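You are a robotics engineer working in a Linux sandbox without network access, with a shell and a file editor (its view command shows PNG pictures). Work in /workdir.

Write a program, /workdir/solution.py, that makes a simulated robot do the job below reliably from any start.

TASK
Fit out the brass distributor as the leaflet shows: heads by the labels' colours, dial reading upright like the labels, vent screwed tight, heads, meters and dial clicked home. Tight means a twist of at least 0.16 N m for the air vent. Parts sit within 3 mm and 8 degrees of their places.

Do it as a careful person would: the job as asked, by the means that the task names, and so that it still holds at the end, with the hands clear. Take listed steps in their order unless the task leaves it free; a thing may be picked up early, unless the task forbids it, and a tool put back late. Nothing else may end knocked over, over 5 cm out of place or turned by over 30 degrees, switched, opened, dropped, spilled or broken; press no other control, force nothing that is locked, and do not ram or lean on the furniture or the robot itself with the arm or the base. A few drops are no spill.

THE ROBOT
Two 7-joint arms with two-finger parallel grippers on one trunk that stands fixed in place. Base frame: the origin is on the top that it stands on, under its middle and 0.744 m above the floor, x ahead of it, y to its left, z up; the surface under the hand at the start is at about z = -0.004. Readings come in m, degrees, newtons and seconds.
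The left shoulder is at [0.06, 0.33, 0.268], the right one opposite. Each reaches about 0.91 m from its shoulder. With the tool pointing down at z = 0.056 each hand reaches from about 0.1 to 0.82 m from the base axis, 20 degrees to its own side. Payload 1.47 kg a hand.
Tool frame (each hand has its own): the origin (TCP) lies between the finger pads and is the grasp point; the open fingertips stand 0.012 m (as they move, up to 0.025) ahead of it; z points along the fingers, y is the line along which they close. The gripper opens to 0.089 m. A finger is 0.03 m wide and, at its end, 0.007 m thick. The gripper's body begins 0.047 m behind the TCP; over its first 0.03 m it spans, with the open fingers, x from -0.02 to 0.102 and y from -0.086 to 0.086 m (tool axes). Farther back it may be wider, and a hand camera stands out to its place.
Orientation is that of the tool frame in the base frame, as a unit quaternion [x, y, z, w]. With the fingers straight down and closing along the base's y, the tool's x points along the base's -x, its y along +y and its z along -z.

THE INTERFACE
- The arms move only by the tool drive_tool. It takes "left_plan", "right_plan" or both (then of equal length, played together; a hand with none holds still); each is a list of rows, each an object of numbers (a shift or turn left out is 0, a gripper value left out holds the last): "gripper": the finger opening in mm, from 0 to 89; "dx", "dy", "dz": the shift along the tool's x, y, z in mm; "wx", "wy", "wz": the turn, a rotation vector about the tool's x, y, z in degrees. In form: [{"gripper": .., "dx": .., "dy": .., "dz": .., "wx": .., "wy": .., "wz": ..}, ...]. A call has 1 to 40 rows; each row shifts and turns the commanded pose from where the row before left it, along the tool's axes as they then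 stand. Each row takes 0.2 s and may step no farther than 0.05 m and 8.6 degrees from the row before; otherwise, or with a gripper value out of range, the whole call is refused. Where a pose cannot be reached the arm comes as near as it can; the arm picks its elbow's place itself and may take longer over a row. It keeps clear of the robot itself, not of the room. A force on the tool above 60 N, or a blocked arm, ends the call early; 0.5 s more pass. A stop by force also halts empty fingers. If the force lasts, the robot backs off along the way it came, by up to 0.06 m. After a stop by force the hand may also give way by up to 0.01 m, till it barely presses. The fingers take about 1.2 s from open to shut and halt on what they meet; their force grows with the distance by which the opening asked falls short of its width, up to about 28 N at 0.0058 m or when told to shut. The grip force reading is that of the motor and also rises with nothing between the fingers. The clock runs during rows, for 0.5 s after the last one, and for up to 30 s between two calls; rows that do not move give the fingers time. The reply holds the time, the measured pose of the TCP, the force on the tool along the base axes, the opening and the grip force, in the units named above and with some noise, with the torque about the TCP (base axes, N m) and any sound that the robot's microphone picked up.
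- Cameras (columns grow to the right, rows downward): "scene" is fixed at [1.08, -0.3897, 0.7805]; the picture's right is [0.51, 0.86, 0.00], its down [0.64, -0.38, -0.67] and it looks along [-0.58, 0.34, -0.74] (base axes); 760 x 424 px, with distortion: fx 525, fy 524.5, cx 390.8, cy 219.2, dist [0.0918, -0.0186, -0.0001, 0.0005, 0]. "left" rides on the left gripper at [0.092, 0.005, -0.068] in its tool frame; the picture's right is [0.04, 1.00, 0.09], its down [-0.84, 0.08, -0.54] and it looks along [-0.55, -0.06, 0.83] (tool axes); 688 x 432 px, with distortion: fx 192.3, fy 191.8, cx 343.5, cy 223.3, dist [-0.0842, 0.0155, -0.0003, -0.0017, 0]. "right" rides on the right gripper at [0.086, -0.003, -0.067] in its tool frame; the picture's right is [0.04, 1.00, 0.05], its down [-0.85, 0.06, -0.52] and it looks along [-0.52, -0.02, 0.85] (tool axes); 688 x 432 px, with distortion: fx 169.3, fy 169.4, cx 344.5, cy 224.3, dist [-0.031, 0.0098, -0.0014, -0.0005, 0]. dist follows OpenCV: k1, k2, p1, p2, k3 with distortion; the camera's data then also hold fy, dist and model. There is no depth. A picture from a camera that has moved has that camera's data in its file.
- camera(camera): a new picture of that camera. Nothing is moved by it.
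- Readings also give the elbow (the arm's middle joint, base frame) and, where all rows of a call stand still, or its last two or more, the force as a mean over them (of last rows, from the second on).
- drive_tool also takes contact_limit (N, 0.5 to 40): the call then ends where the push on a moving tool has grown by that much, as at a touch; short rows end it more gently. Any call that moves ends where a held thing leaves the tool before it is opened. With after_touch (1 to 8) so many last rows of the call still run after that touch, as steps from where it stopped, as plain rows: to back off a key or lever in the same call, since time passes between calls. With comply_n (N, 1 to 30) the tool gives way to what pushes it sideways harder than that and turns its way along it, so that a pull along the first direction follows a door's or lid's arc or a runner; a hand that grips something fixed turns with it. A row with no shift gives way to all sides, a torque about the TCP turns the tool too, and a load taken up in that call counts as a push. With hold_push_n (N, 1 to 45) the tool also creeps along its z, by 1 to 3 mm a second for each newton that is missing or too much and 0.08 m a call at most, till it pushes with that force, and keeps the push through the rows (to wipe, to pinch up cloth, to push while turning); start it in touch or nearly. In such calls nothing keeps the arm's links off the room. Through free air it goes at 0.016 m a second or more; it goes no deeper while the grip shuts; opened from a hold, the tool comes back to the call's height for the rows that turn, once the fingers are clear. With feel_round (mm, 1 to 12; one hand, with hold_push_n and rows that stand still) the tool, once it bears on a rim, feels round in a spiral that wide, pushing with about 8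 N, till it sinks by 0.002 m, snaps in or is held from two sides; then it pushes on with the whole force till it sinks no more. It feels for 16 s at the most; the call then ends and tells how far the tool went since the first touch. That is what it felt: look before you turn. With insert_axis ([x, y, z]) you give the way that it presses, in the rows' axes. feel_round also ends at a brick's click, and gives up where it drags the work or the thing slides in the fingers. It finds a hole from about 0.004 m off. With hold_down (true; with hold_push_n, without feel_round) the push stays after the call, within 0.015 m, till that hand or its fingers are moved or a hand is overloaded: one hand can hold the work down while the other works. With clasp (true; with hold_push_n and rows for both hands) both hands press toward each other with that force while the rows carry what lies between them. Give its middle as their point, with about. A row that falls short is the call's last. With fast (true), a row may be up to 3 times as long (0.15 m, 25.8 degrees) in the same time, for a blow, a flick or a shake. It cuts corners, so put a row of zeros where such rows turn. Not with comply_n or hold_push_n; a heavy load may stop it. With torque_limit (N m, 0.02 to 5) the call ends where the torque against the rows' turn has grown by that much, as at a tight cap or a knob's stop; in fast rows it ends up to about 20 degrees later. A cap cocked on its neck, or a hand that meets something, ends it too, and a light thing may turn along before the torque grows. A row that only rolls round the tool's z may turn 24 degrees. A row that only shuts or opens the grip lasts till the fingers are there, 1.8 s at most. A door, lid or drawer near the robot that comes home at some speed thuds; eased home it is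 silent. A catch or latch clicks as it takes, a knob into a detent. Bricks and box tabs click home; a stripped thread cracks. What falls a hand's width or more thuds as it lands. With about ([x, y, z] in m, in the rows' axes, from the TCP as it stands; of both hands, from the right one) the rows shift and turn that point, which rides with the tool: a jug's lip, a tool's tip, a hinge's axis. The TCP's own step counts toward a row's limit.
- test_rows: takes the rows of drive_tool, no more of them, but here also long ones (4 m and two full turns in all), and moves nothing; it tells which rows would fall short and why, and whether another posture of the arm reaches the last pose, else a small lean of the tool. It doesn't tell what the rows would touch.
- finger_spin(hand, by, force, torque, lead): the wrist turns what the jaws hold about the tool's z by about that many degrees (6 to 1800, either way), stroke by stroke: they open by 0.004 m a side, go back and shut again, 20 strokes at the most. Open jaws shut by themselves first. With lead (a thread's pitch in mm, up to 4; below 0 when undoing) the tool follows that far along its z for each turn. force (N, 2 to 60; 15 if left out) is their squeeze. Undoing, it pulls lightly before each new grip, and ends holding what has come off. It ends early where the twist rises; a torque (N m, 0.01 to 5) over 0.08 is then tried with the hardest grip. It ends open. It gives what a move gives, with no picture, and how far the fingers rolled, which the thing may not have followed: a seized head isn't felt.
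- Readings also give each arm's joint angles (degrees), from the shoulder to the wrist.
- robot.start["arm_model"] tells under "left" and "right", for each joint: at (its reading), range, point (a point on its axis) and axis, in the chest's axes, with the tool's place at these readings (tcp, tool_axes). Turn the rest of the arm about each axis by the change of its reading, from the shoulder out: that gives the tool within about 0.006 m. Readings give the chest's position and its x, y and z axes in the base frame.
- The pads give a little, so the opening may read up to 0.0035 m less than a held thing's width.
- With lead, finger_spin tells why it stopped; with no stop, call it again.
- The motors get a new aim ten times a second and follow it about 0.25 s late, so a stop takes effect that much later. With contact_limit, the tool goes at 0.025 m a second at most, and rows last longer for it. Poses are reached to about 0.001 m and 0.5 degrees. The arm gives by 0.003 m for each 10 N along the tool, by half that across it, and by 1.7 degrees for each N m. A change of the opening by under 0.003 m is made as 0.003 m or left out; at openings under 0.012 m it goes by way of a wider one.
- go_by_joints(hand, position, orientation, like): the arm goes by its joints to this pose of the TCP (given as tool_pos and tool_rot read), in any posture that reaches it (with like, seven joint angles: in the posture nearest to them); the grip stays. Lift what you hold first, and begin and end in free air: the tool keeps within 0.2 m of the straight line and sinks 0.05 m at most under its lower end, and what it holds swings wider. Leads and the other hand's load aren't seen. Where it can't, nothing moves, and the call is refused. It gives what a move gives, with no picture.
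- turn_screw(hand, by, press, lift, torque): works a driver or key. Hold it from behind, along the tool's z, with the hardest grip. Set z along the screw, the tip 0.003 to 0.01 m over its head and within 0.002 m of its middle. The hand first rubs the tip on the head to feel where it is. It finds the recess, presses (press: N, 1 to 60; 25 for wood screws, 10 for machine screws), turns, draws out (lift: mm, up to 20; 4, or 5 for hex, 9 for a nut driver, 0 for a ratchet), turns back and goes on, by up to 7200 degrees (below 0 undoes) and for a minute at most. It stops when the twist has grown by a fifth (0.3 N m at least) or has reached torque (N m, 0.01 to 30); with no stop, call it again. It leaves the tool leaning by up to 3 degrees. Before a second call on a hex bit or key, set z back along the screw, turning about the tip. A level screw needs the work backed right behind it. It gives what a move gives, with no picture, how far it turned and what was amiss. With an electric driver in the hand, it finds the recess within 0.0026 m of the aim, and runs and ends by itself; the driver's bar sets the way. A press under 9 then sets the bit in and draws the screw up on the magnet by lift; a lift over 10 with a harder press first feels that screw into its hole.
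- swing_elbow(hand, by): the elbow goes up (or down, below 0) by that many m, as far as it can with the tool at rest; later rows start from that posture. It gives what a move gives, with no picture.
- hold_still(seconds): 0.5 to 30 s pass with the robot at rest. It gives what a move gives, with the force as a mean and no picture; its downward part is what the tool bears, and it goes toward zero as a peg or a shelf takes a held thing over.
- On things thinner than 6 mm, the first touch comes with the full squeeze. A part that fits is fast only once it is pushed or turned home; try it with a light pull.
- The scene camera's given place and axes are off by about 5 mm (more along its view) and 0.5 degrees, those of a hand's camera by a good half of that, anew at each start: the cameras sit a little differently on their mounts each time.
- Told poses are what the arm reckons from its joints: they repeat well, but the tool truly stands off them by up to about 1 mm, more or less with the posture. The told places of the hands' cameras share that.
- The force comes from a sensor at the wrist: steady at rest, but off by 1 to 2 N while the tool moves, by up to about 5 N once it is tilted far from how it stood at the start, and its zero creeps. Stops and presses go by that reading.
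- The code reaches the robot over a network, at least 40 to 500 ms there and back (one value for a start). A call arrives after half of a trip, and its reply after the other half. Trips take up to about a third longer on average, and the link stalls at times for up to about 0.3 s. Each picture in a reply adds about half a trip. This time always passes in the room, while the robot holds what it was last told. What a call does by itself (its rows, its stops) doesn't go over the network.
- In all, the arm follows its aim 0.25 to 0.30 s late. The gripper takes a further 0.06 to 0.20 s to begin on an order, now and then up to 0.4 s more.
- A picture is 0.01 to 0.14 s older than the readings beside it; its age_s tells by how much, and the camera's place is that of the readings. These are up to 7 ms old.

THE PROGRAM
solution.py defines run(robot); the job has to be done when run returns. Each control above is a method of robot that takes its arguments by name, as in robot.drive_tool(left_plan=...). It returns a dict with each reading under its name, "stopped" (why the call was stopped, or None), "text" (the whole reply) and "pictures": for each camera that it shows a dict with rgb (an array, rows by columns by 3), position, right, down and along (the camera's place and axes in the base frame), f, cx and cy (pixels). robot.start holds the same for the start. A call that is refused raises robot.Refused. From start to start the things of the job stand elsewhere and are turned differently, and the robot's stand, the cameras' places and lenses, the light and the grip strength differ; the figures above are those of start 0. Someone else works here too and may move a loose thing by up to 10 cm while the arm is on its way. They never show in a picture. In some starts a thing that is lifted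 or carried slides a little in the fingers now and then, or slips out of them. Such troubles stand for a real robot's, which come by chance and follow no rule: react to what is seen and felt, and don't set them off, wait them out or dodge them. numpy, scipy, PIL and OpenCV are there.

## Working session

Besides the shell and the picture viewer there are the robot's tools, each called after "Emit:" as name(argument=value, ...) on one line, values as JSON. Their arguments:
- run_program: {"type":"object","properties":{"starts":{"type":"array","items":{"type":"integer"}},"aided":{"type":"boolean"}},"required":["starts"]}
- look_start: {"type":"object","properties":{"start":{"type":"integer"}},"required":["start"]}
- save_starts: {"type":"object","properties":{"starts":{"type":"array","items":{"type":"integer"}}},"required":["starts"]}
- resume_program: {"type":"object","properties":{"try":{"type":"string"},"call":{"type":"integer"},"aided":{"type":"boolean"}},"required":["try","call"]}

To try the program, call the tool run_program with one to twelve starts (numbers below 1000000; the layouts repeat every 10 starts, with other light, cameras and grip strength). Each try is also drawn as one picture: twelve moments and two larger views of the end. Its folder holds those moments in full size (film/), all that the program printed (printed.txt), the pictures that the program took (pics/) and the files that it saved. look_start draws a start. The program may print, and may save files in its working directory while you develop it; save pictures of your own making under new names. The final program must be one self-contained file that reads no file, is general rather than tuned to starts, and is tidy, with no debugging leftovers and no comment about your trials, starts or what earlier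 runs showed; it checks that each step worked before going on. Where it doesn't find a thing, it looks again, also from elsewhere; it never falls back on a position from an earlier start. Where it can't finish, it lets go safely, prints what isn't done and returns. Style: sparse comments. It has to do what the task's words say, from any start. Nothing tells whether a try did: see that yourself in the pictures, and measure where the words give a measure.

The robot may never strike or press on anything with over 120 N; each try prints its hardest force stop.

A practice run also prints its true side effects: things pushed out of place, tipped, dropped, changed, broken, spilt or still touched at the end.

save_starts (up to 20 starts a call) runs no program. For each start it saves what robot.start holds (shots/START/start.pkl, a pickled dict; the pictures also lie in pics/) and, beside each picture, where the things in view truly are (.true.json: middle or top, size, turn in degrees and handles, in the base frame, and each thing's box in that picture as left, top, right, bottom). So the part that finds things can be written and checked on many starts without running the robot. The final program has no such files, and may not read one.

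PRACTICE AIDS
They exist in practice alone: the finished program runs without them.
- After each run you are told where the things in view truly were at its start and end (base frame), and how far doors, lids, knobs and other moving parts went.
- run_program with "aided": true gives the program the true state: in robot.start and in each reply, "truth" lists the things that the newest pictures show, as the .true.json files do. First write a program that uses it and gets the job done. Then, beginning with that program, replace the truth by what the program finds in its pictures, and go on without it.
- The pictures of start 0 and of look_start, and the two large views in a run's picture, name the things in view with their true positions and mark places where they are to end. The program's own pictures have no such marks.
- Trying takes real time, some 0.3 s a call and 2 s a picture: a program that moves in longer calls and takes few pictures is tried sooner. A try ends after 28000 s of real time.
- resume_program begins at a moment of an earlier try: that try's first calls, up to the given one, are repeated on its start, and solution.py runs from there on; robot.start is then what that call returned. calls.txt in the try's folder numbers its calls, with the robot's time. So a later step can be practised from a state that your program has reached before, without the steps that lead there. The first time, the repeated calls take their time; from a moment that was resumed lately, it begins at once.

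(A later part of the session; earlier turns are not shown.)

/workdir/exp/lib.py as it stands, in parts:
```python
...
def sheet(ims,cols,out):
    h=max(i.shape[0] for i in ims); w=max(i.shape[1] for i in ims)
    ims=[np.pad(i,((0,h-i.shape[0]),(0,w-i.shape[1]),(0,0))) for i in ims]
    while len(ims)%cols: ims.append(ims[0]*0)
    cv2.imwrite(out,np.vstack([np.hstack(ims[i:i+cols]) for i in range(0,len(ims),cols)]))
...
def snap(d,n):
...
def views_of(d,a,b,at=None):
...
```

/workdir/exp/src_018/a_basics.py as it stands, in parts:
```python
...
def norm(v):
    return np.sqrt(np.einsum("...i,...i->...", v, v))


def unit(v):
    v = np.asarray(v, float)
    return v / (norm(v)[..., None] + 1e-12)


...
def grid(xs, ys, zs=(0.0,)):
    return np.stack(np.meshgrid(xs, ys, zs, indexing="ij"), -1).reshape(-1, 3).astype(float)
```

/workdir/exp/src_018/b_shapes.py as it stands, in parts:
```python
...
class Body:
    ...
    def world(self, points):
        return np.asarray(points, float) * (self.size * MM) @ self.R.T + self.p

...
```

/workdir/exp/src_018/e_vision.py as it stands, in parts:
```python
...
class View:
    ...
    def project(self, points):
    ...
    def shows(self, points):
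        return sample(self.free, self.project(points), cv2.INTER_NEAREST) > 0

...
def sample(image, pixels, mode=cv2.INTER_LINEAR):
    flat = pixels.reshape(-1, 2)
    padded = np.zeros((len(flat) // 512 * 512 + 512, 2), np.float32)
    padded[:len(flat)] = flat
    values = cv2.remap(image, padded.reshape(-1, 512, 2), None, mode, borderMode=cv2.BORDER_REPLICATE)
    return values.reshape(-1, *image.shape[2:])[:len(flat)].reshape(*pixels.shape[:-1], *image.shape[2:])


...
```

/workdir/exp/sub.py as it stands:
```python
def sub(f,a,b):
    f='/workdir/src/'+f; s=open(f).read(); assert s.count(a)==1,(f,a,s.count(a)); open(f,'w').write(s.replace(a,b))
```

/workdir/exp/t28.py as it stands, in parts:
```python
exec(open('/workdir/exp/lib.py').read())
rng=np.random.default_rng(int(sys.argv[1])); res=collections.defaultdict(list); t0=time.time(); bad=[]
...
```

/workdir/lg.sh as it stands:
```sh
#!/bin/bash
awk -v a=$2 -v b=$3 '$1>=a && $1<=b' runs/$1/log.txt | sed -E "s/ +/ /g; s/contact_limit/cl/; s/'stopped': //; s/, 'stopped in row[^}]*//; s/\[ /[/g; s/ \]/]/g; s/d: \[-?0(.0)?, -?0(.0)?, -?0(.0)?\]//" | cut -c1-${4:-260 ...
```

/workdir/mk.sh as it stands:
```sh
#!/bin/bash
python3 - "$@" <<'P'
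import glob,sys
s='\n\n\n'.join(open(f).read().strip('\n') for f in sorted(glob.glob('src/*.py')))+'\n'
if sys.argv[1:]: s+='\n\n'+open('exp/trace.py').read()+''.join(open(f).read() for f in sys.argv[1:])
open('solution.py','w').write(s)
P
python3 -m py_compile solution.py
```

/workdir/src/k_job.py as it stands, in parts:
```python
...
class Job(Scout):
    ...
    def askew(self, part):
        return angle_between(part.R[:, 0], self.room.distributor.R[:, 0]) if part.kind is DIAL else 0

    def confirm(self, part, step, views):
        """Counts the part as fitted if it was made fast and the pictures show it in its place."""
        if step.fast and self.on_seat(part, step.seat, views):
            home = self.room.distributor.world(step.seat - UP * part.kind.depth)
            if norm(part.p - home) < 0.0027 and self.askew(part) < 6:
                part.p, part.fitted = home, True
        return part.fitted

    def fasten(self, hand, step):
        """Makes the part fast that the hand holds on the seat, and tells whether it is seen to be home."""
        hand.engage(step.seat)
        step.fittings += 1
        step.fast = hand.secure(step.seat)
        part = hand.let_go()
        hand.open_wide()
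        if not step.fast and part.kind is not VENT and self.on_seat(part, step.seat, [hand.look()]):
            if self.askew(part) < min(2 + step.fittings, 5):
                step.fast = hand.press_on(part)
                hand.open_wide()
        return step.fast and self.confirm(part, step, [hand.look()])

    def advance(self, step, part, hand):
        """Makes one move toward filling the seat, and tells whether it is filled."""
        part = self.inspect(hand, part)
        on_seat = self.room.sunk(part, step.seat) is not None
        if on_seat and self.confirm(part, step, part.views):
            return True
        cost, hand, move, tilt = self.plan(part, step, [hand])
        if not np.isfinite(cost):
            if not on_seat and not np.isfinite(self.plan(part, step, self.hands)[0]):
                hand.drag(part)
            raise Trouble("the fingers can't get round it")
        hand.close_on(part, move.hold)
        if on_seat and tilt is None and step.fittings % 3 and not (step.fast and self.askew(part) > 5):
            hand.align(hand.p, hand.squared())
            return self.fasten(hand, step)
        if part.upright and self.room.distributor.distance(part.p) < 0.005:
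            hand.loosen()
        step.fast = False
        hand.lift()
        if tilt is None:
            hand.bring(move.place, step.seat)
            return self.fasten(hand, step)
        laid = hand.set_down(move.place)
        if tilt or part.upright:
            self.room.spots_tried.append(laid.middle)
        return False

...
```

View /workdir/v/a.png

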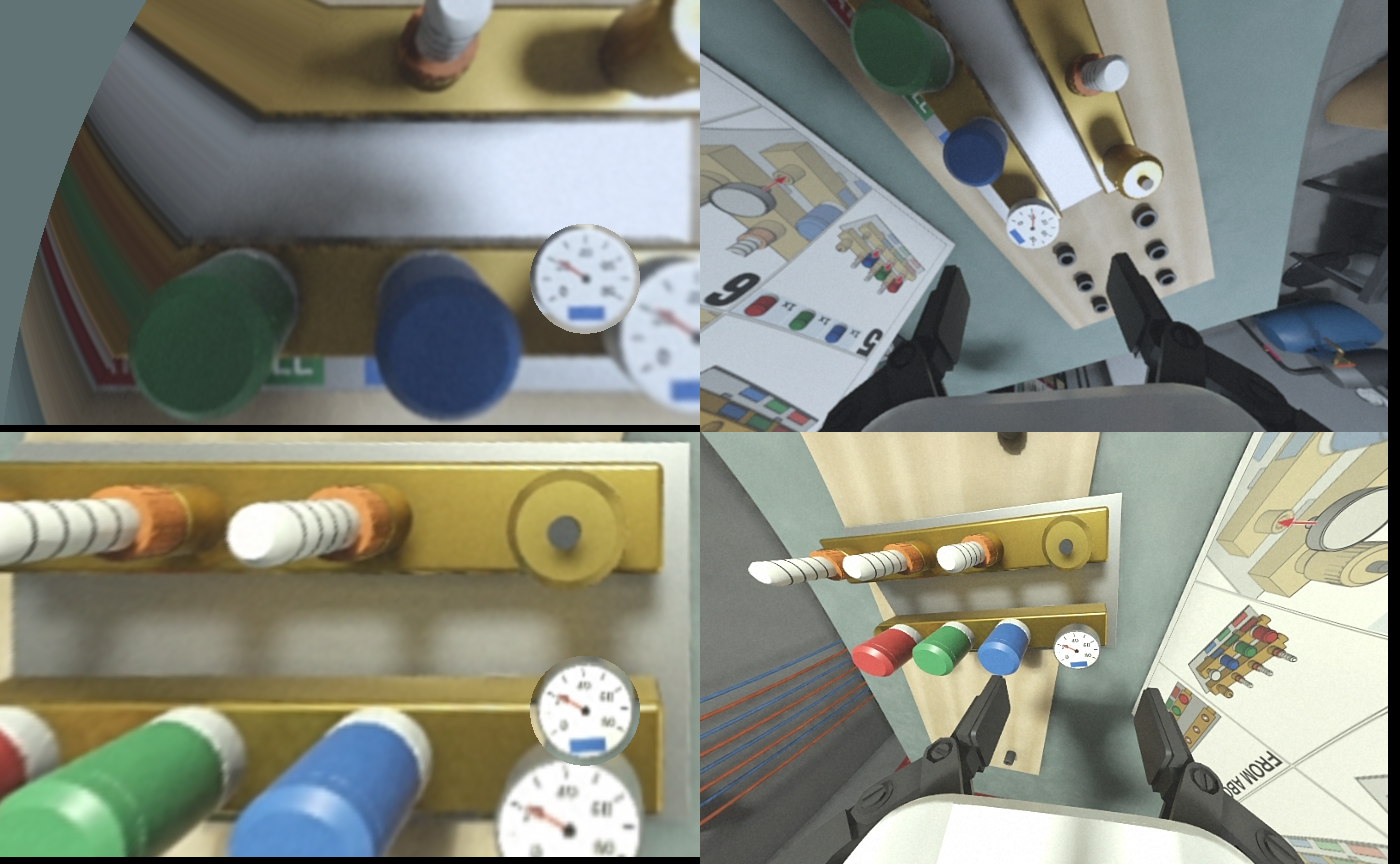

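```bash
cd /workdir && grep leant runs/018_start106/log.txt | sed -E 's/ +/ /g' | cut -c1-300; ./lg.sh 018_start101 403 421 190; grep -h "leant" runs/01[56]_*/log.txt | sed -E 's/.*(up to [0-9]+).*/\1/' | sort -k3 -n | uniq -c | tr '\n' ';'; grep -c leant runs/01[56]_*/log.txt | tr '\n' ' '
```

```text
 387 783.6 go r {q: [-27, 46, 7, 90, 48, 85, -141], dq: 0} [ 592.6 -328.3 81.1] F [-0.6, -1.2, -0.2] gap 79.5 {'the right upper arm leant on something, up to 4 N': ''}
 403 826.9 dt r {} [631.3 -180.9 120.2] F [0.2, -0.1, -0.3] gap 79.9 
 404 826.9 cam right
 404 826.9 INSPECT valve insert 0.56 [635.28 -183.79 16.91] 
 405 829.4 go r {q: [15, 33, -1, 95, 0, 52, 30], dq: 0} [635.4 -183.6 84.8] F [0.7, 0.0, -0.2] gap 79.9 
 406 830.4 dt r {} [635.5 -183.2 84.9] F [0.5, 0.1, -0.2] gap 79.9 
 407 830.4 cam right
 407 830.4 APPROACH cost 2.61 w 20.81 lean 0 moved [-0.03 0.08 0.] 0.56 
 408 833.3 dt r {, g: 35} [635.5 -183.3 84.9] F [0.7, -0.1, -0.3] gap 35.2 
 409 835.9 dt r {cl: 3.0, d: [0.1, -0.5, 34.9]} [635.7 -183.3 49.6] F [0.5, -0.1, -0.2] gap 35.2 
 410 837.4 dt r {cl: 3.0, d: [-0.2, 0.1, 4.6]} [634.7 -183. 45.2] F [0.7, 0.1, -0.1] gap 35.2 
 411 839.2 dt r {, g: 0} [634.8 -183. 45.3] F [0.5, -0.2, 0.0] gap 0.0 
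 412 841.0 dt r {, g: 35} [634.8 -183. 45.3] F [0.2, 0.0, -0.2] gap 34.8 
 413 842.6 dt r {d: [-0.2, 0.7, -40.0]} [635.2 -182.7 86.3] F [1.1, -0.2, -0.1] gap 34.8 
 413 842.6 PRINT valve insert: the fingers did not get hold of the valve insert
 414 844.4 dt r {, g: 80} [634.8 -182.9 85.9] F [0.7, -0.3, -0.1] gap 79.5 
 415 846.1 go r {q: [6, 35, 3, 86, 18, 67, 60], dq: 0} [631.8 -179. 119.6] F [1.2, 0.0, -0.5] gap 79.5 
 416 847.1 dt r {} [632.2 -179.2 120.] F [0.7, -0.1, -0.3] gap 79.5 
 417 847.1 cam right
 418 850.4 go r {q: [19, 42, 0, 73, -13, 80, -37], dq: 2} [632.6 -188.4 119.7] F [0.6, -0.1, -0.5] gap 79.5 
 419 851.4 dt r {} [632.6 -188.1 119.8] F [0.8, 0.0, -0.2] gap 79.5 
 420 851.4 cam right
 420 851.4 PRINT valve insert: the valve insert is no longer where it was
 421 856.0 go r {q: [18, 32, 1, 86, 0, 62, -40], dq: 0} [640.4 -127.4 151.9] F [0.3, -0.6, -0.4] gap 79.5 
      1 up to 11;runs/015_start60/log.txt:0 runs/015_start61/log.txt:0 runs/015_start62/log.txt:0 runs/015_start63/log.txt:0 runs/015_start65/log.txt:0 runs/015_start66/log.txt:0 runs/015_start67/log.txt:0 runs/015_start68/log.txt:1 runs/016_start60/log.txt:0 runs/016_start62/log.txt:0 runs/016_start63/log.txt:0 runs/016_start64/log.txt:0 runs/016_start66/log.txt:0 runs/016_start69/log.txt:0 
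```

```bash
cd /workdir && export OMP_NUM_THREADS=1 OPENBLAS_NUM_THREADS=1; python3 - <<'E'
import sys; sys.path.insert(0,'exp')
from sub import sub
sub('k_job.py','self.askew(part) < 6:','self.askew(part) < 5:')
sub('k_job.py','(step.fast and self.askew(part) > 5)','(step.fast and self.askew(part) > 4)')
sub('k_job.py','min(2 + step.fittings, 5)','min(2 + step.fittings, 4)')
exec(open('/workdir/exp/lib.py').read())
ims=[]
for d in ('018_start100','018_start101','016_start62','018_start103','016_start64','018_start105','018_start106','018_start107','015_start68','016_start69','013_start59','013_start52'):
    room,v,_=snap(d,70); Lf=room.leaflet; V=views_of(d,0,140)
    xs,ys=np.arange(-210,210,1.1),np.arange(297,0,-1.1); P=Lf.world(grid(xs,ys))
    best=np.zeros(len(P)); im=np.zeros((len(P),3))
    for v in V:
        r=v.eye-P; w=v.shows(P)*(unit(r)@Lf.R[:,2])/norm(r)
        k=w>best; im[k]=sample(v.rgb,v.project(P[k])); best[k]=w[k]
    ims.append(np.clip(im,0,255).astype('u1').reshape(len(xs),len(ys),3).transpose(1,0,2)[...,::-1])
sheet(ims,4,'v/a.png')
E
```

```text
(no output)
```

View /workdir/v/a.png

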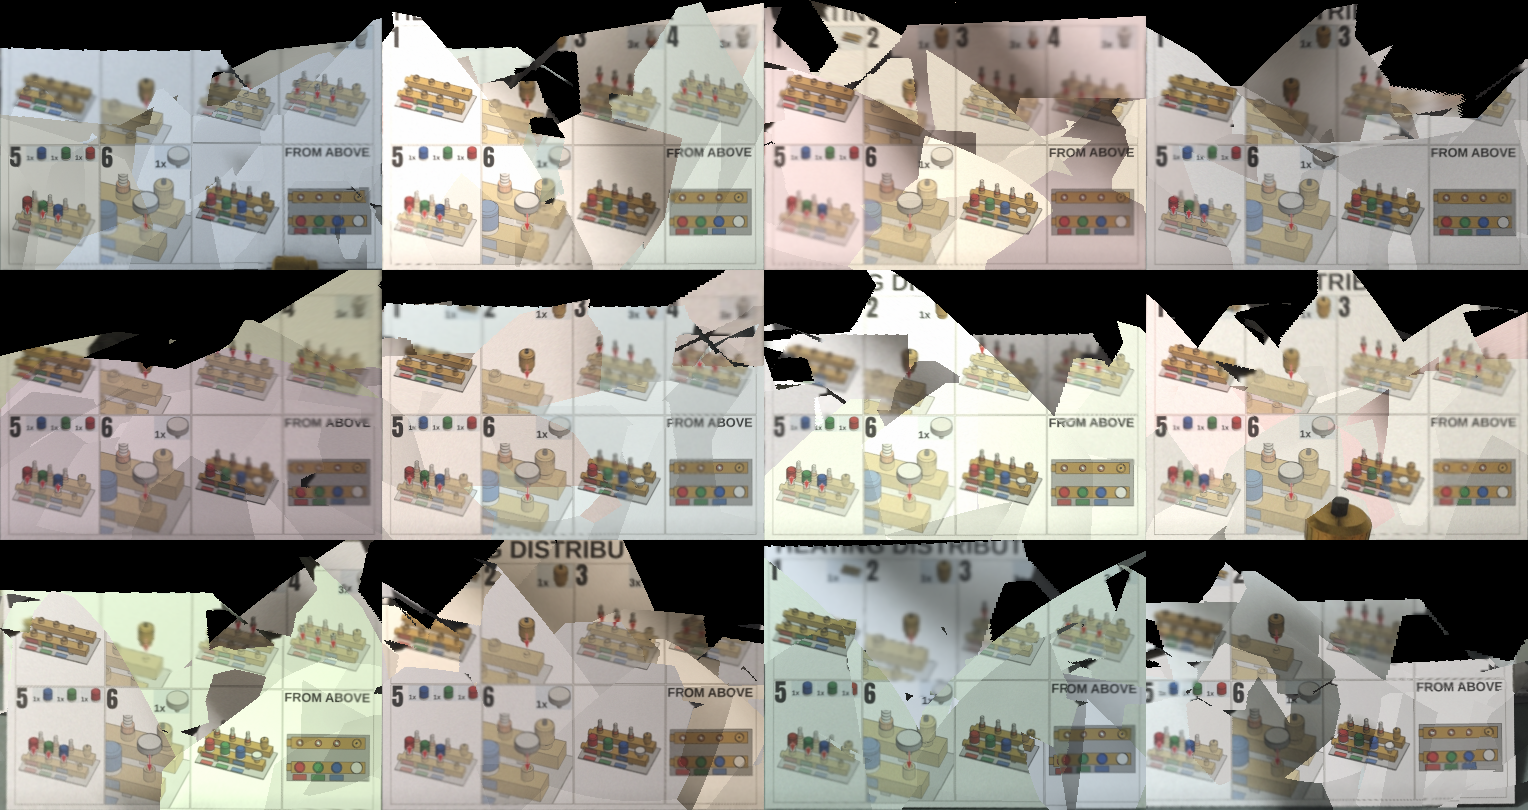

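```bash
cd /workdir && ./mk.sh exp/dbg.py && echo built
```

```text
built
```

Emit:
run_program(starts=[108,109,112,114,118,119,122,124])

```text
start 108: the program ran to its end; ended at 1313 s after 740 calls; force stops 0; side effects: none; picture: runs/019_start108/film.png
truly, at the start (base frame, m): brass distributor middle [0.456, 0.094, 0.034], turned 175.0 degrees; valve insert middle [0.572, -0.157, 0.019], turned 167.0 degrees; valve insert middle [0.669, -0.203, 0.002], turned -74.0 degrees; valve insert middle [0.577, -0.044, 0.019], turned -170.0 degrees; red valve head middle [0.55, 0.274, 0.011], turned 19.0 degrees; flow meter middle [0.427, -0.064, 0.011], turned 93.0 degrees; green valve head middle [0.438, 0.372, 0.025], turned 104.0 degrees; flow meter middle [0.422, -0.114, 0.011], turned 23.0 degrees; blue valve head middle [0.49, 0.419, 0.019], turned -54.0 degrees; flow meter middle [0.501, -0.221, 0.011], turned -7.0 degrees; air vent middle [0.329, 0.299, 0.017], turned -26.0 degrees; temperature dial middle [0.289, 0.374, 0.014], turned 85.0 degrees; distributor parts board middle [0.447, 0.102, 0.008], turned 104.0 degrees; distributor leaflet middle [0.196, 0.013, 0.126], turned 103.0 degrees
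truly, at the end (base frame, m): brass distributor middle [0.457, 0.094, 0.034], turned 175.0 degrees; red valve head middle [0.553, 0.117, 0.068], turned -113.0 degrees; flow meter middle [0.485, 0.042, 0.076], turned 140.0 degrees; green valve head middle [0.492, 0.122, 0.068], turned 113.0 degrees; flow meter middle [0.424, 0.048, 0.076], turned -11.0 degrees; blue valve head middle [0.431, 0.128, 0.068], turned 71.0 degrees; flow meter middle [0.546, 0.037, 0.076], turned -51.0 degrees; air vent middle [0.358, 0.053, 0.07], turned -77.0 degrees; temperature dial middle [0.365, 0.133, 0.063], turned 176.0 degrees
[740 1313] The distributor is fitted out.

start 109: the program ran to its end; ended at 1236 s after 692 calls; force stops 0; side effects: none; picture: runs/019_start109/film.png
truly, at the start (base frame, m): brass distributor middle [0.468, -0.122, 0.039], turned 154.0 degrees; valve insert middle [0.617, -0.332, 0.024], turned 177.0 degrees; valve insert middle [0.615, -0.381, 0.024], turned 141.0 degrees; valve insert middle [0.509, -0.285, 0.024], turned 63.0 degrees; red valve head middle [0.541, 0.077, 0.024], turned -58.0 degrees; flow meter middle [0.42, -0.324, 0.016], turned 44.0 degrees; green valve head middle [0.498, 0.153, 0.024], turned 171.0 degrees; flow meter middle [0.417, -0.364, 0.016], turned -68.0 degrees; blue valve head middle [0.624, 0.287, 0.016], turned -71.0 degrees; flow meter middle [0.438, -0.467, 0.016], turned 170.0 degrees; air vent middle [0.391, 0.113, 0.021], turned -123.0 degrees; temperature dial middle [0.411, 0.246, 0.022], turned -19.0 degrees; distributor parts board middle [0.495, -0.105, 0.012], turned 91.0 degrees; distributor leaflet middle [0.17, 0.001, 0.13], turned 91.0 degrees
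truly, at the end (base frame, m): brass distributor middle [0.468, -0.122, 0.039], turned 154.0 degrees; red valve head middle [0.569, -0.135, 0.075], turned -111.0 degrees; flow meter middle [0.476, -0.182, 0.082], turned 127.0 degrees; green valve head middle [0.513, -0.107, 0.075], turned -143.0 degrees; flow meter middle [0.533, -0.21, 0.082], turned -12.0 degrees; blue valve head middle [0.456, -0.079, 0.075], turned -125.0 degrees; flow meter middle [0.42, -0.154, 0.082], turned -96.0 degrees; air vent middle [0.359, -0.123, 0.077], turned -161.0 degrees; temperature dial middle [0.395, -0.049, 0.069], turned 155.0 degrees
[692 1236] The distributor is fitted out.

start 112: the program ran to its end; ended at 1123 s after 638 calls; force stops 0; side effects: none; picture: runs/019_start112/film.png
truly, at the start (base frame, m): brass distributor middle [0.471, 0.071, 0.037], turned -178.0 degrees; valve insert middle [0.481, -0.184, 0.024], turned -62.0 degrees; valve insert middle [0.472, -0.119, 0.024], turned -94.0 degrees; valve insert middle [0.459, -0.243, 0.024], turned -4.0 degrees; red valve head middle [0.621, 0.178, 0.021], turned -42.0 degrees; flow meter middle [0.376, -0.125, 0.016], turned 132.0 degrees; green valve head middle [0.54, 0.319, 0.024], turned -91.0 degrees; flow meter middle [0.421, -0.155, 0.037], turned 87.0 degrees; blue valve head middle [0.7, 0.387, 0.015], turned 174.0 degrees; flow meter middle [0.412, -0.239, 0.016], turned 108.0 degrees; air vent middle [0.441, 0.266, 0.021], turned -57.0 degrees; temperature dial middle [0.444, 0.39, 0.024], turned 87.0 degrees; distributor leaflet middle [0.194, 0.049, 0.13], turned 84.0 degrees; distributor parts board middle [0.486, 0.093, 0.012], turned 87.0 degrees
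truly, at the end (base frame, m): brass distributor middle [0.471, 0.071, 0.037], turned -178.0 degrees; red valve head middle [0.564, 0.107, 0.073], turned 166.0 degrees; flow meter middle [0.505, 0.024, 0.079], turned 142.0 degrees; green valve head middle [0.502, 0.104, 0.072], turned -122.0 degrees; flow meter middle [0.567, 0.026, 0.08], turned 89.0 degrees; blue valve head middle [0.441, 0.103, 0.072], turned -72.0 degrees; flow meter middle [0.444, 0.021, 0.079], turned -8.0 degrees; air vent middle [0.378, 0.019, 0.073], turned -177.0 degrees; temperature dial middle [0.375, 0.099, 0.065], turned 180.0 degrees
[525 954] blue valve head: the fingers did not get hold of the blue valve head
[532 963] blue valve head: the blue valve head is no longer where it was
[638 1123] The distributor is fitted out.

start 114: the program ran to its end; ended at 1386 s after 777 calls; force stops 0; side effects: none; picture: runs/019_start114/film.png
truly, at the start (base frame, m): brass distributor middle [0.497, 0.021, 0.041], turned 118.0 degrees; valve insert middle [0.337, -0.351, 0.026], turned 145.0 degrees; valve insert middle [0.369, -0.196, 0.026], turned -2.0 degrees; valve insert middle [0.373, -0.327, 0.026], turned -133.0 degrees; red valve head middle [0.658, 0.063, 0.026], turned -122.0 degrees; flow meter middle [0.288, -0.15, 0.018], turned -13.0 degrees; green valve head middle [0.71, 0.149, 0.026], turned 87.0 degrees; flow meter middle [0.268, -0.219, 0.018], turned -133.0 degrees; blue valve head middle [0.839, 0.193, 0.017], turned -96.0 degrees; flow meter middle [0.209, -0.225, 0.018], turned 12.0 degrees; air vent middle [0.567, 0.203, 0.034], turned 52.0 degrees; temperature dial middle [0.664, 0.295, 0.024], turned 138.0 degrees; distributor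 leaflet middle [0.256, 0.255, 0.131], turned 57.0 degrees; distributor parts board middle [0.479, -0.006, 0.014], turned 52.0 degrees
truly, at the end (base frame, m): brass distributor middle [0.498, 0.021, 0.041], turned 118.0 degrees; red valve head middle [0.573, -0.051, 0.078], turned -138.0 degrees; flow meter middle [0.438, 0.024, 0.086], turned 64.0 degrees; green valve head middle [0.543, 0.006, 0.078], turned -61.0 degrees; flow meter middle [0.498, -0.091, 0.086], turned -73.0 degrees; blue valve head middle [0.513, 0.063, 0.078], turned -141.0 degrees; flow meter middle [0.468, -0.033, 0.086], turned -31.0 degrees; air vent middle [0.406, 0.086, 0.08], turned -146.0 degrees; temperature dial middle [0.48, 0.125, 0.072], turned 118.0 degrees; distributor leaflet middle [0.256, 0.255, 0.131], turned 57.0 degrees
[346 688] valve insert: the valve insert is no longer where it was
[352 695] valve insert: the valve insert is no longer where it was
[777 1386] The distributor is fitted out.

start 118: the program ran to its end; ended at 1581 s after 858 calls; force stops 0; side effects: none; picture: runs/019_start118/film.png
truly, at the start (base frame, m): brass distributor middle [0.456, 0.094, 0.034], turned 175.0 degrees; valve insert middle [0.572, -0.157, 0.019], turned 167.0 degrees; valve insert middle [0.667, -0.204, 0.002], turned -74.0 degrees; valve insert middle [0.577, -0.044, 0.019], turned -170.0 degrees; red valve head middle [0.55, 0.276, 0.011], turned 19.0 degrees; flow meter middle [0.429, -0.068, 0.011], turned -38.0 degrees; green valve head middle [0.438, 0.372, 0.025], turned 104.0 degrees; flow meter middle [0.422, -0.114, 0.011], turned 23.0 degrees; blue valve head middle [0.49, 0.419, 0.019], turned -54.0 degrees; flow meter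 middle [0.501, -0.221, 0.011], turned -7.0 degrees; air vent middle [0.329, 0.299, 0.017], turned -26.0 degrees; temperature dial middle [0.29, 0.374, 0.014], turned 85.0 degrees; distributor parts board middle [0.447, 0.102, 0.008], turned 104.0 degrees; distributor leaflet middle [0.196, 0.013, 0.126], turned 103.0 degrees
truly, at the end (base frame, m): brass distributor middle [0.457, 0.094, 0.034], turned 175.0 degrees; red valve head middle [0.553, 0.117, 0.068], turned 111.0 degrees; flow meter middle [0.424, 0.048, 0.076], turned -9.0 degrees; green valve head middle [0.492, 0.122, 0.068], turned 113.0 degrees; flow meter middle [0.485, 0.042, 0.076], turned -53.0 degrees; blue valve head middle [0.431, 0.128, 0.068], turned 71.0 degrees; flow meter middle [0.546, 0.037, 0.076], turned -53.0 degrees; air vent middle [0.358, 0.053, 0.07], turned -76.0 degrees; temperature dial middle [0.365, 0.133, 0.063], turned 176.0 degrees
[418 841] valve insert: the valve insert is no longer where it was
[435 874] valve insert: the valve insert is no longer where it was
[858 1581] The distributor is fitted out.

start 119: the program ran to its end; ended at 1394 s after 801 calls; force stops 0; side effects: none; picture: runs/019_start119/film.png
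truly, at the start (base frame, m): brass distributor middle [0.468, -0.122, 0.039], turned 154.0 degrees; valve insert middle [0.617, -0.332, 0.024], turned 177.0 degrees; valve insert middle [0.615, -0.381, 0.024], turned 141.0 degrees; valve insert middle [0.509, -0.285, 0.024], turned 63.0 degrees; red valve head middle [0.541, 0.077, 0.024], turned -58.0 degrees; flow meter middle [0.419, -0.323, 0.016], turned 69.0 degrees; green valve head middle [0.526, 0.149, 0.024], turned -10.0 degrees; flow meter middle [0.417, -0.364, 0.016], turned -68.0 degrees; blue valve head middle [0.624, 0.287, 0.016], turned -71.0 degrees; flow meter middle [0.438, -0.467, 0.016], turned 170.0 degrees; air vent middle [0.391, 0.113, 0.021], turned -123.0 degrees; temperature dial middle [0.411, 0.246, 0.022], turned -19.0 degrees; distributor leaflet middle [0.17, 0.001, 0.13], turned 91.0 degrees; distributor parts board middle [0.495, -0.105, 0.012], turned 91.0 degrees
truly, at the end (base frame, m): brass distributor middle [0.468, -0.122, 0.039], turned 154.0 degrees; red valve head middle [0.57, -0.136, 0.075], turned -112.0 degrees; flow meter middle [0.476, -0.182, 0.082], turned 133.0 degrees; green valve head middle [0.513, -0.108, 0.075], turned -68.0 degrees; flow meter middle [0.533, -0.21, 0.082], turned -29.0 degrees; blue valve head middle [0.456, -0.08, 0.075], turned -126.0 degrees; flow meter middle [0.42, -0.154, 0.082], turned -104.0 degrees; air vent middle [0.358, -0.124, 0.077], turned -45.0 degrees; temperature dial middle [0.395, -0.05, 0.069], turned 154.0 degrees
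[75 157] air vent: the hand stopped on its way up: stopped in row 5 (right hand): the held thing left the tool; the commanded pose is now the measured one
[119 224] air vent: the hand stopped on its way up: stopped in row 5 (left hand): the held thing left the tool; the commanded pose is now the measured one
[386 769] valve insert: the valve insert is no longer where it was
[392 776] valve insert: the valve insert is no longer where it was
[801 1394] The distributor is fitted out.

start 122: the program ran to its end; ended at 1164 s after 651 calls; force stops 0; side effects: none; picture: runs/019_start122/film.png
truly, at the start (base frame, m): brass distributor middle [0.471, 0.072, 0.037], turned -178.0 degrees; valve insert middle [0.481, -0.184, 0.024], turned -62.0 degrees; valve insert middle [0.472, -0.118, 0.024], turned -94.0 degrees; valve insert middle [0.459, -0.243, 0.024], turned -4.0 degrees; red valve head middle [0.626, 0.183, 0.021], turned 3.0 degrees; flow meter middle [0.38, -0.126, 0.016], turned 10.0 degrees; green valve head middle [0.54, 0.34, 0.024], turned 89.0 degrees; flow meter middle [0.421, -0.155, 0.037], turned 87.0 degrees; blue valve head middle [0.692, 0.383, 0.015], turned 1.0 degrees; flow meter middle [0.412, -0.239, 0.016], turned 109.0 degrees; air vent middle [0.441, 0.266, 0.021], turned -57.0 degrees; temperature dial middle [0.444, 0.39, 0.024], turned 87.0 degrees; distributor leaflet middle [0.194, 0.049, 0.13], turned 84.0 degrees; distributor parts board middle [0.486, 0.093, 0.012], turned 87.0 degrees
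truly, at the end (base frame, m): brass distributor middle [0.471, 0.072, 0.037], turned -178.0 degrees; red valve head middle [0.564, 0.107, 0.073], turned -59.0 degrees; flow meter middle [0.505, 0.024, 0.079], turned 178.0 degrees; green valve head middle [0.502, 0.105, 0.072], turned -148.0 degrees; flow meter middle [0.566, 0.027, 0.08], turned 88.0 degrees; blue valve head middle [0.441, 0.103, 0.071], turned 129.0 degrees; flow meter middle [0.443, 0.022, 0.079], turned -31.0 degrees; air vent middle [0.377, 0.02, 0.073], turned -174.0 degrees; temperature dial middle [0.374, 0.101, 0.065], turned -178.0 degrees
[651 1164] The distributor is fitted out.

start 124: the program ran to its end; ended at 1087 s after 646 calls; force stops 0; side effects: none; picture: runs/019_start124/film.png
truly, at the start (base frame, m): brass distributor middle [0.497, 0.021, 0.041], turned 118.0 degrees; valve insert middle [0.337, -0.351, 0.026], turned 145.0 degrees; valve insert middle [0.369, -0.196, 0.026], turned -2.0 degrees; valve insert middle [0.373, -0.327, 0.026], turned -133.0 degrees; red valve head middle [0.658, 0.063, 0.026], turned -122.0 degrees; flow meter middle [0.288, -0.15, 0.018], turned -13.0 degrees; green valve head middle [0.711, 0.163, 0.026], turned 87.0 degrees; flow meter middle [0.268, -0.219, 0.018], turned -133.0 degrees; blue valve head middle [0.837, 0.188, 0.017], turned -94.0 degrees; flow meter middle [0.209, -0.224, 0.018], turned 12.0 degrees; air vent middle [0.567, 0.203, 0.034], turned 52.0 degrees; temperature dial middle [0.664, 0.295, 0.024], turned 138.0 degrees; distributor leaflet middle [0.256, 0.254, 0.131], turned 57.0 degrees; distributor parts board middle [0.479, -0.006, 0.014], turned 52.0 degrees
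truly, at the end (base frame, m): brass distributor middle [0.497, 0.021, 0.041], turned 118.0 degrees; red valve head middle [0.573, -0.051, 0.078], turned -139.0 degrees; flow meter middle [0.438, 0.024, 0.086], turned -117.0 degrees; green valve head middle [0.543, 0.006, 0.078], turned -25.0 degrees; flow meter middle [0.498, -0.091, 0.086], turned -74.0 degrees; blue valve head middle [0.512, 0.063, 0.078], turned -144.0 degrees; flow meter middle [0.468, -0.034, 0.086], turned 129.0 degrees; air vent middle [0.405, 0.085, 0.08], turned -145.0 degrees; temperature dial middle [0.48, 0.125, 0.072], turned 114.0 degrees; distributor leaflet middle [0.256, 0.254, 0.131], turned 57.0 degrees
[646 1087] The distributor is fitted out.
```

```bash
cd /workdir && cat mk.sh && ls src && wc -l src/*.py && ls; ls runs 2>/dev/null | tail -30
```

```text
#!/bin/bash
python3 - "$@" <<'P'
import glob,sys
s='\n\n\n'.join(open(f).read().strip('\n') for f in sorted(glob.glob('src/*.py')))+'\n'
if sys.argv[1:]: s+='\n\n'+open('exp/trace.py').read()+''.join(open(f).read() for f in sys.argv[1:])
open('solution.py','w').write(s)
P
python3 -m py_compile solution.py
a_basics.py
b_shapes.py
c_things.py
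d_gripper.py
e_vision.py
f_parts.py
g_room.py
h_arm.py
i_plan.py
j_hand.py
k_job.py
    69 src/a_basics.py
   165 src/b_shapes.py
    61 src/c_things.py
    39 src/d_gripper.py
   315 src/e_vision.py
   166 src/f_parts.py
   113 src/g_room.py
   269 src/h_arm.py
   214 src/i_plan.py
   246 src/j_hand.py
   337 src/k_job.py
  1994 total
__pycache__
exp
lg.sh
log.sh
mk.sh
mont.py
par.sh
pics
runs
shots
solution.py
src
start0
v
014_start69
015_start60
015_start61
015_start62
015_start63
015_start65
015_start66
015_start67
015_start68
016_start60
016_start62
016_start63
016_start64
016_start66
016_start69
017_start60
018_start100
018_start101
018_start103
018_start105
018_start106
018_start107
019_start108
019_start109
019_start112
019_start114
019_start118
019_start119
019_start122
019_start124
```

```bash
cd /workdir && cat src/a_*.py src/b_*.py src/c_*.py
```

```text
"""Fits out the brass distributor: vent, flow meters, valve inserts, valve heads, dial."""
import collections
import contextlib
import copy
import functools
import itertools
import re

import cv2
import numpy as np
from scipy.spatial.transform import Rotation

MM = 0.001
EX, EY, UP = np.eye(3)
HANDS = ("left", "right")
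COLOURS = ("red", "green", "blue")


class Trouble(Exception):
    """A step did not work out; the caller looks again and tries anew."""


def norm(v):
    return np.sqrt(np.einsum("...i,...i->...", v, v))


def unit(v):
    v = np.asarray(v, float)
    return v / (norm(v)[..., None] + 1e-12)


def rotation(vector):
    return Rotation.from_rotvec(vector).as_matrix()


def rotvec(matrix):
    return Rotation.from_matrix(matrix).as_rotvec()


def turn(axis, degrees):
    return rotation(unit(axis) * np.radians(degrees))


def angle_between(a, b):
    return np.degrees(np.arctan2(norm(np.cross(a, b)), np.dot(a, b)))


def swing(a, b):
    """The smallest rotation that takes direction a to direction b."""
    axis = np.cross(a, b)
    if norm(axis) < 1e-8:
        axis = np.cross(a, EX if abs(a[0]) < 0.9 else EY)
    return turn(axis, angle_between(a, b))


def heading(v):
    return np.degrees(np.arctan2(v[1], v[0]))


def wrap(degrees):
    return (degrees + 180) % 360 - 180


def ramp(x, zero, one):
    return np.clip((x - zero) / (one - zero), 0, 1)


def grid(xs, ys, zs=(0.0,)):
    return np.stack(np.meshgrid(xs, ys, zs, indexing="ij"), -1).reshape(-1, 3).astype(float)
# ---------------------------------------------------------------- shapes (in mm)

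class Box:
    def __init__(self, x, y, z, spacing=8):
        low, high = np.array([x, y, z], float).T
        self.middle, self.half = (low + high) / 2, (high - low) / 2
        points, tangents = [], []
        for k in range(3):
            count = int(2 * self.half[k] / spacing)
            spans = [(high[j],) if self.half[j] < 2 else (low[j], high[j]) for j in range(3)]
            spans[k] = np.linspace(low[k], high[k], count + 2)[1:-1]
            points.append(grid(*spans))
            tangents.append(np.tile(np.eye(3)[k], (len(points[-1]), 1)))
        self.points, self.tangents = np.vstack(points), np.vstack(tangents)

    def distance(self, x, far):
        d = np.abs(x - self.middle) - self.half
        return np.minimum(norm(np.maximum(d, 0)) + np.minimum(d.max(-1), 0), far)

    def edges(self, eye):
        return self.points, self.tangents, np.ones(len(self.points), bool)


class Lathe:
    """A turned shape. Profile rows: height, radius, whether a line shows there, paint up to the next row."""

    def __init__(self, profile, at=(0, 0), spacing=2.5):
        self.z, self.r, self.lined = np.array([row[:3] for row in profile], float).T
        self.offset = np.array([*at, 0.0])
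        self.length, self.radius = self.z.max(), self.r.max()
        self.middle = self.offset + UP * (self.z[0] + self.length) / 2
        self.half = np.array([self.radius, self.radius, (self.length - self.z[0]) / 2])
        dz, dr = np.diff(self.z), np.diff(self.r)
        size = np.hypot(dz, dr)
        self.nr, self.nz = dz / size, -dr / size
        rings = [(i, a) for i in range(1, len(self.z) - 1)
                 for a in np.linspace(0, 2 * np.pi, max(8, round(6.3 * self.r[i] / spacing)), endpoint=False)]
        self.ring = np.array([i for i, _ in rings])
        self.ring_out = np.array([(np.cos(a), np.sin(a), 0) for _, a in rings])
        sides = [(i, t) for i in range(len(dz)) if dz[i] > 2
                 for t in np.linspace(0, 1, 2 * max(1, round(size[i] / spacing)) + 1)[1::2]]
        self.side = np.array([i for i, _ in sides])
        along = np.array([t for _, t in sides])
        self.side_z = self.z[self.side] + along * dz[self.side]
        self.side_r = self.r[self.side] + along * dr[self.side]
        self.drums = [(self.z[i], self.z[i + 1], (self.r[i] + self.r[i + 1]) / 2) for i in np.flatnonzero(dz > 0)]
        self.dabs = [(row[3], self.z[i] + t * dz[i], self.r[i] + t * dr[i], self.nr[i], self.nz[i])
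                     for i, row in enumerate(profile[:-1]) if row[3]
                     for t in np.linspace(0, 1, 2 * max(1, round(size[i] / 6)) + 1)[1::2]]

    def radius_at(self, z):
        return np.interp(z, self.z[1:-1], self.r[1:-1])

    def distance(self, x, far):
        x = x - self.offset
        r, z = np.hypot(x[..., 0], x[..., 1]), x[..., 2]
        best = far
        for low, high, radius in self.drums:
            a, b = r - radius, np.maximum(low - z, z - high)
            inside = np.maximum(a, np.maximum(self.z[0] - z, z - self.length))
            best = np.minimum(best, np.where((a < 0) & (b <= 0), inside, np.hypot(np.maximum(a, 0), np.maximum(b, 0))))
        return best

    def edges(self, eye):
        eye = eye - self.offset
        i, out = self.ring, self.ring_out
        ring = out * self.r[i, None] + UP * self.z[i, None]
        ray = eye - ring
        outward = np.sum(ray * out, 1)
        below, above = (self.nr[k] * outward + self.nz[k] * ray[:, 2] > 0 for k in (i - 1, i))
        points, tangents = [ring], [out[:, [1, 0, 2]] * (-1, 1, 0)]
        shown = [(below != above) | (below & (self.lined[i] > 0))]
        nr, nz = self.nr[self.side], self.nz[self.side]
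        cosine = (self.side_r - nz / nr * (eye[2] - self.side_z)) / (np.hypot(*eye[:2]) + 1e-9)
        for sign in (-1, 1):
            a = np.arctan2(eye[1], eye[0]) + sign * np.arccos(np.clip(cosine, -1, 1))
            out = np.stack([np.cos(a), np.sin(a), 0 * a], 1)
            points.append(out * self.side_r[:, None] + UP * self.side_z[:, None])
            tangents.append(UP * nr[:, None] - out * nz[:, None])
            shown.append(np.abs(cosine) < 0.9)
        return np.vstack(points) + self.offset, np.vstack(tangents), np.concatenate(shown)


class Union:
    def __init__(self, *members):
        self.members = members
        low, high = np.min([m.middle - m.half for m in members], 0), np.max([m.middle + m.half for m in members], 0)
        self.middle, self.half = (low + high) / 2, (high - low) / 2

    def distance(self, x, far):
        return functools.reduce(np.minimum, (near_distance(m, x, far) for m in self.members))

    def relief(self):
        cells = grid(*(np.arange(-half - 2, half + 3) + middle for middle, half in zip(self.middle[:2], self.half[:2])))
        heights = np.full(len(cells), -100, np.float32)
        for member in self.members:
            top = member.middle[2] + member.half[2]
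            under = near_distance(member, cells + (top - 0.1) * UP, 1) < 0
            heights[under] = np.maximum(heights[under], top)
        return cells[0, :2], heights.reshape(len(np.unique(cells[:, 0])), -1).T.copy()

    def height(self, x):
        corner, heights = self.relief
        return sample(heights, x[..., :2] - corner, cv2.INTER_NEAREST)

    def edges(self, eye):
        return [np.concatenate(column) for column in zip(*(m.edges(eye) for m in self.members))]


def near_distance(shape, x, far):
    """The signed distance of points from a shape, worked out only up to far."""
    result = np.full(len(x), float(far))
    near = np.flatnonzero(np.abs(x[:, 0] - shape.middle[0]) < shape.half[0] + far)
    for k in (2, 1):
        near = near[np.abs(x[near, k] - shape.middle[k]) < shape.half[k] + far]
    if len(near):
        result[near] = shape.distance(x[near], far)
    return result


def tube(at, low, high, outer, inner):
    bore = [(high, inner, 1, None)] if inner else []
    return Lathe([(low, 0, 0, None), (low, outer, 1, None), (high, outer, 1, None), *bore, (high, 0, 0)], at, 3.5)


class Body:
    """A shape at a place: position and axes in the base frame, and its size against the nominal one."""

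    def __init__(self, shape, p, R, size=1.0):
        self.shape, self.p, self.R, self.size = shape, np.array(p, float), R, size

    def local(self, points):
        return (points - self.p) @ self.R / (self.size * MM)

    def world(self, points):
        return np.asarray(points, float) * (self.size * MM) @ self.R.T + self.p

    def nudge(self, motion, pivot):
        spin = rotation(motion[3:])
        self.p, self.R = pivot + motion[:3] + spin @ (self.p - pivot), spin @ self.R

    def at(self, p, R):
        twin = copy.copy(self)
        twin.p, twin.R = np.array(p, float), R
        return twin

    def distance(self, points, far=0.1):
        scale = self.size * MM
        return near_distance(self.shape, self.local(points.reshape(-1, 3)), far / scale).reshape(points.shape[:-1]) * scale

    def hides(self, points, eye):
        steps = np.array([1.5, 3, 5, 8, 12, 17, 23, 30, 40, 52, 66, 85, 110]) * MM
        probes = points[:, None] + unit(eye - points)[:, None] * steps[:, None]
        return self.distance(probes, 0).min(1) < -0.3 * MM

    def outline(self, eye, others=(), shows=None):
        points, tangents, keep = self.shape.edges(self.local(eye))
        points, tangents = self.world(points), tangents @ self.R.T
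        if shows:
            keep = keep & shows(points)
        keep = np.flatnonzero(keep)
        for body in (self, *others):
            keep = keep[~body.hides(points[keep], eye)]
        return points[keep], tangents[keep]
# ---------------------------------------------------------------- the things of the job (in mm)

class Kind:
    """A sort of part.

    grips: stretches of its axis to hold it by, the best first; depth: how far it goes into or over its seat;
    rests: the tilts at which it stays on a flat top; badge: a paint that gives it away, and where on its axis.
    """

    def __init__(self, name, profile, grips, seats, depth, rests, badge, count=1):
        self.name, self.shape, self.grips, self.count = name, Lathe(profile), grips, count
        self.seats, self.depth, self.rests, self.badge = seats, depth, rests, badge


COLUMNS, LAST_COLUMN, FRONT, BACK = (-93.7, -32.6, 28.5), 93.8, -31.3, 48.5
PLATE_TOP, BAR_TOP = 6.3, 42.8
VALVE_SEATS = [(x, FRONT, 61.3) for x in COLUMNS]
METER_SEATS = [(x, BACK, 57) for x in COLUMNS]
DIAL_SEAT, VENT_SEAT = (LAST_COLUMN, FRONT, 63.5), (LAST_COLUMN, BACK, 51)

VENT = Kind("air vent", [
    (0, 0, 0, None), (0, 5.6, 1, "brass"), (0, 11, 1, "brass"), (8.7, 11, 0, "brass"), (12.8, 15, 1, "brass"),
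    (41, 15, 1, "brass"), (44.2, 12, 0, "brass"), (44.2, 3.5, 1, "black"), (51, 3.5, 0, "black"), (51, 0, 0)],
    grips=[(13, 41)], seats=[VENT_SEAT], depth=7.5, rests=(0, 90), badge=("brass", 26))
METER = Kind("flow meter", [
    (0, 0, 0, "black"), (0, 6, 0, "black"), (12.9, 6, 1, "orange"), (12.9, 10.35, 0, "orange"),
    (24, 10.35, 0, "orange"), (24, 7, 1, "white"), (54, 7, 0, "white"), (57, 4.7, 0, "white"), (57, 0, 0)],
    grips=[(25, 54), (13, 23.9), (0.5, 12)], seats=METER_SEATS, depth=11.8, rests=(0, 96), badge=("orange", 18.5), count=3)
INSERT = Kind("valve insert", [
    (0, 0, 0, "steel"), (0, 7.1, 1, "steel"), (5, 7.1, 1, None), (6.6, 7.1, 1, "steel"), (18, 7.1, 0, None),
    (18, 9.85, 1, "steel"), (30, 9.85, 1, "steel"), (30, 2.2, 0, None), (36, 2.2, 0, None), (36, 0, 0)],
    grips=[(18.1, 29.9), (0.5, 17)], seats=VALVE_SEATS, depth=18.1, rests=(0, 82), badge=("busy", 18), count=3)
HEADS = {colour: Kind(colour + " valve head", [
    (0, 0, 0, None), (0, 12.8, 1, "white"), (0, 17.9, 0, "white"), (9.3, 17.9, 1, colour),
    (42.6, 17.9, 0, colour), (46, 15, 0, colour), (46, 0, 0)],
    grips=[(1, 42.5)], seats=VALVE_SEATS, depth=18.5, rests=(0, 90, 180), badge=(colour, 26)) for colour in COLOURS}
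DIAL = Kind("temperature dial", [
    (0, 0, 0, None), (0, 4, 0, None), (20, 4, 0, None), (20, 19.5, 1, "steel"), (32, 19.5, 1, "white"), (32, 0, 0)],
    grips=[(20.1, 31.9), (1, 19)], seats=[DIAL_SEAT], depth=18.3, rests=(0, 90, 52, 180), badge=("busy", 26))
KINDS = (*HEADS.values(), METER, VENT, DIAL, INSERT)

DISTRIBUTOR = Union(
    Box((-136, 136), (-76, 76), (3, PLATE_TOP)),
    *[Box((-120.3, 120.3), (y - 18.1, y + 18.1), (17.7, BAR_TOP)) for y in (FRONT, BACK)],
    *[Box((-137, -120), (y - 10, y + 10), (20, 41), spacing=99) for y in (FRONT, BACK)],
    *[Box((x - 22.3, x + 22.3), (-73.6, -54.8), (PLATE_TOP, PLATE_TOP)) for x in COLUMNS],
    *[tube(seat[:2], BAR_TOP, seat[2], 12.4, 7.85) for seat in VALVE_SEATS],
    *[tube(seat[:2], BAR_TOP, seat[2], 11, 7) for seat in METER_SEATS],
    tube(DIAL_SEAT[:2], BAR_TOP, DIAL_SEAT[2], 9, 4.8),
    tube(VENT_SEAT[:2], BAR_TOP, VENT_SEAT[2], 4.4, 0))

BOARD_HALF, BOARD_THICK = np.array([365.0, 120.0]), 8.5
HOLDERS = [*[((-311 + 61.5 * i, -51.7), 11, 12.6, 8.2) for i in range(3)],
           *[((-311 + 61.5 * i, 51), 13, 11.5, 7.5) for i in range(3)],
           ((290, 56), 20.5, 9.6, 5.3)]
BOARD = Union(Box((-365, 365), (-120, 120), (-BOARD_THICK, 0), spacing=14),
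              *[tube(at, 0, height, outer, inner) for at, height, outer, inner in HOLDERS])

LEAFLET = Box((-210, 210), (0, 297), (-1, 0), spacing=14)
LEAFLET_STAND = Box((-212, 212), (-6, 300), (-60, 2))
LEAFLET_LEAN = turn(EX, 60)
```

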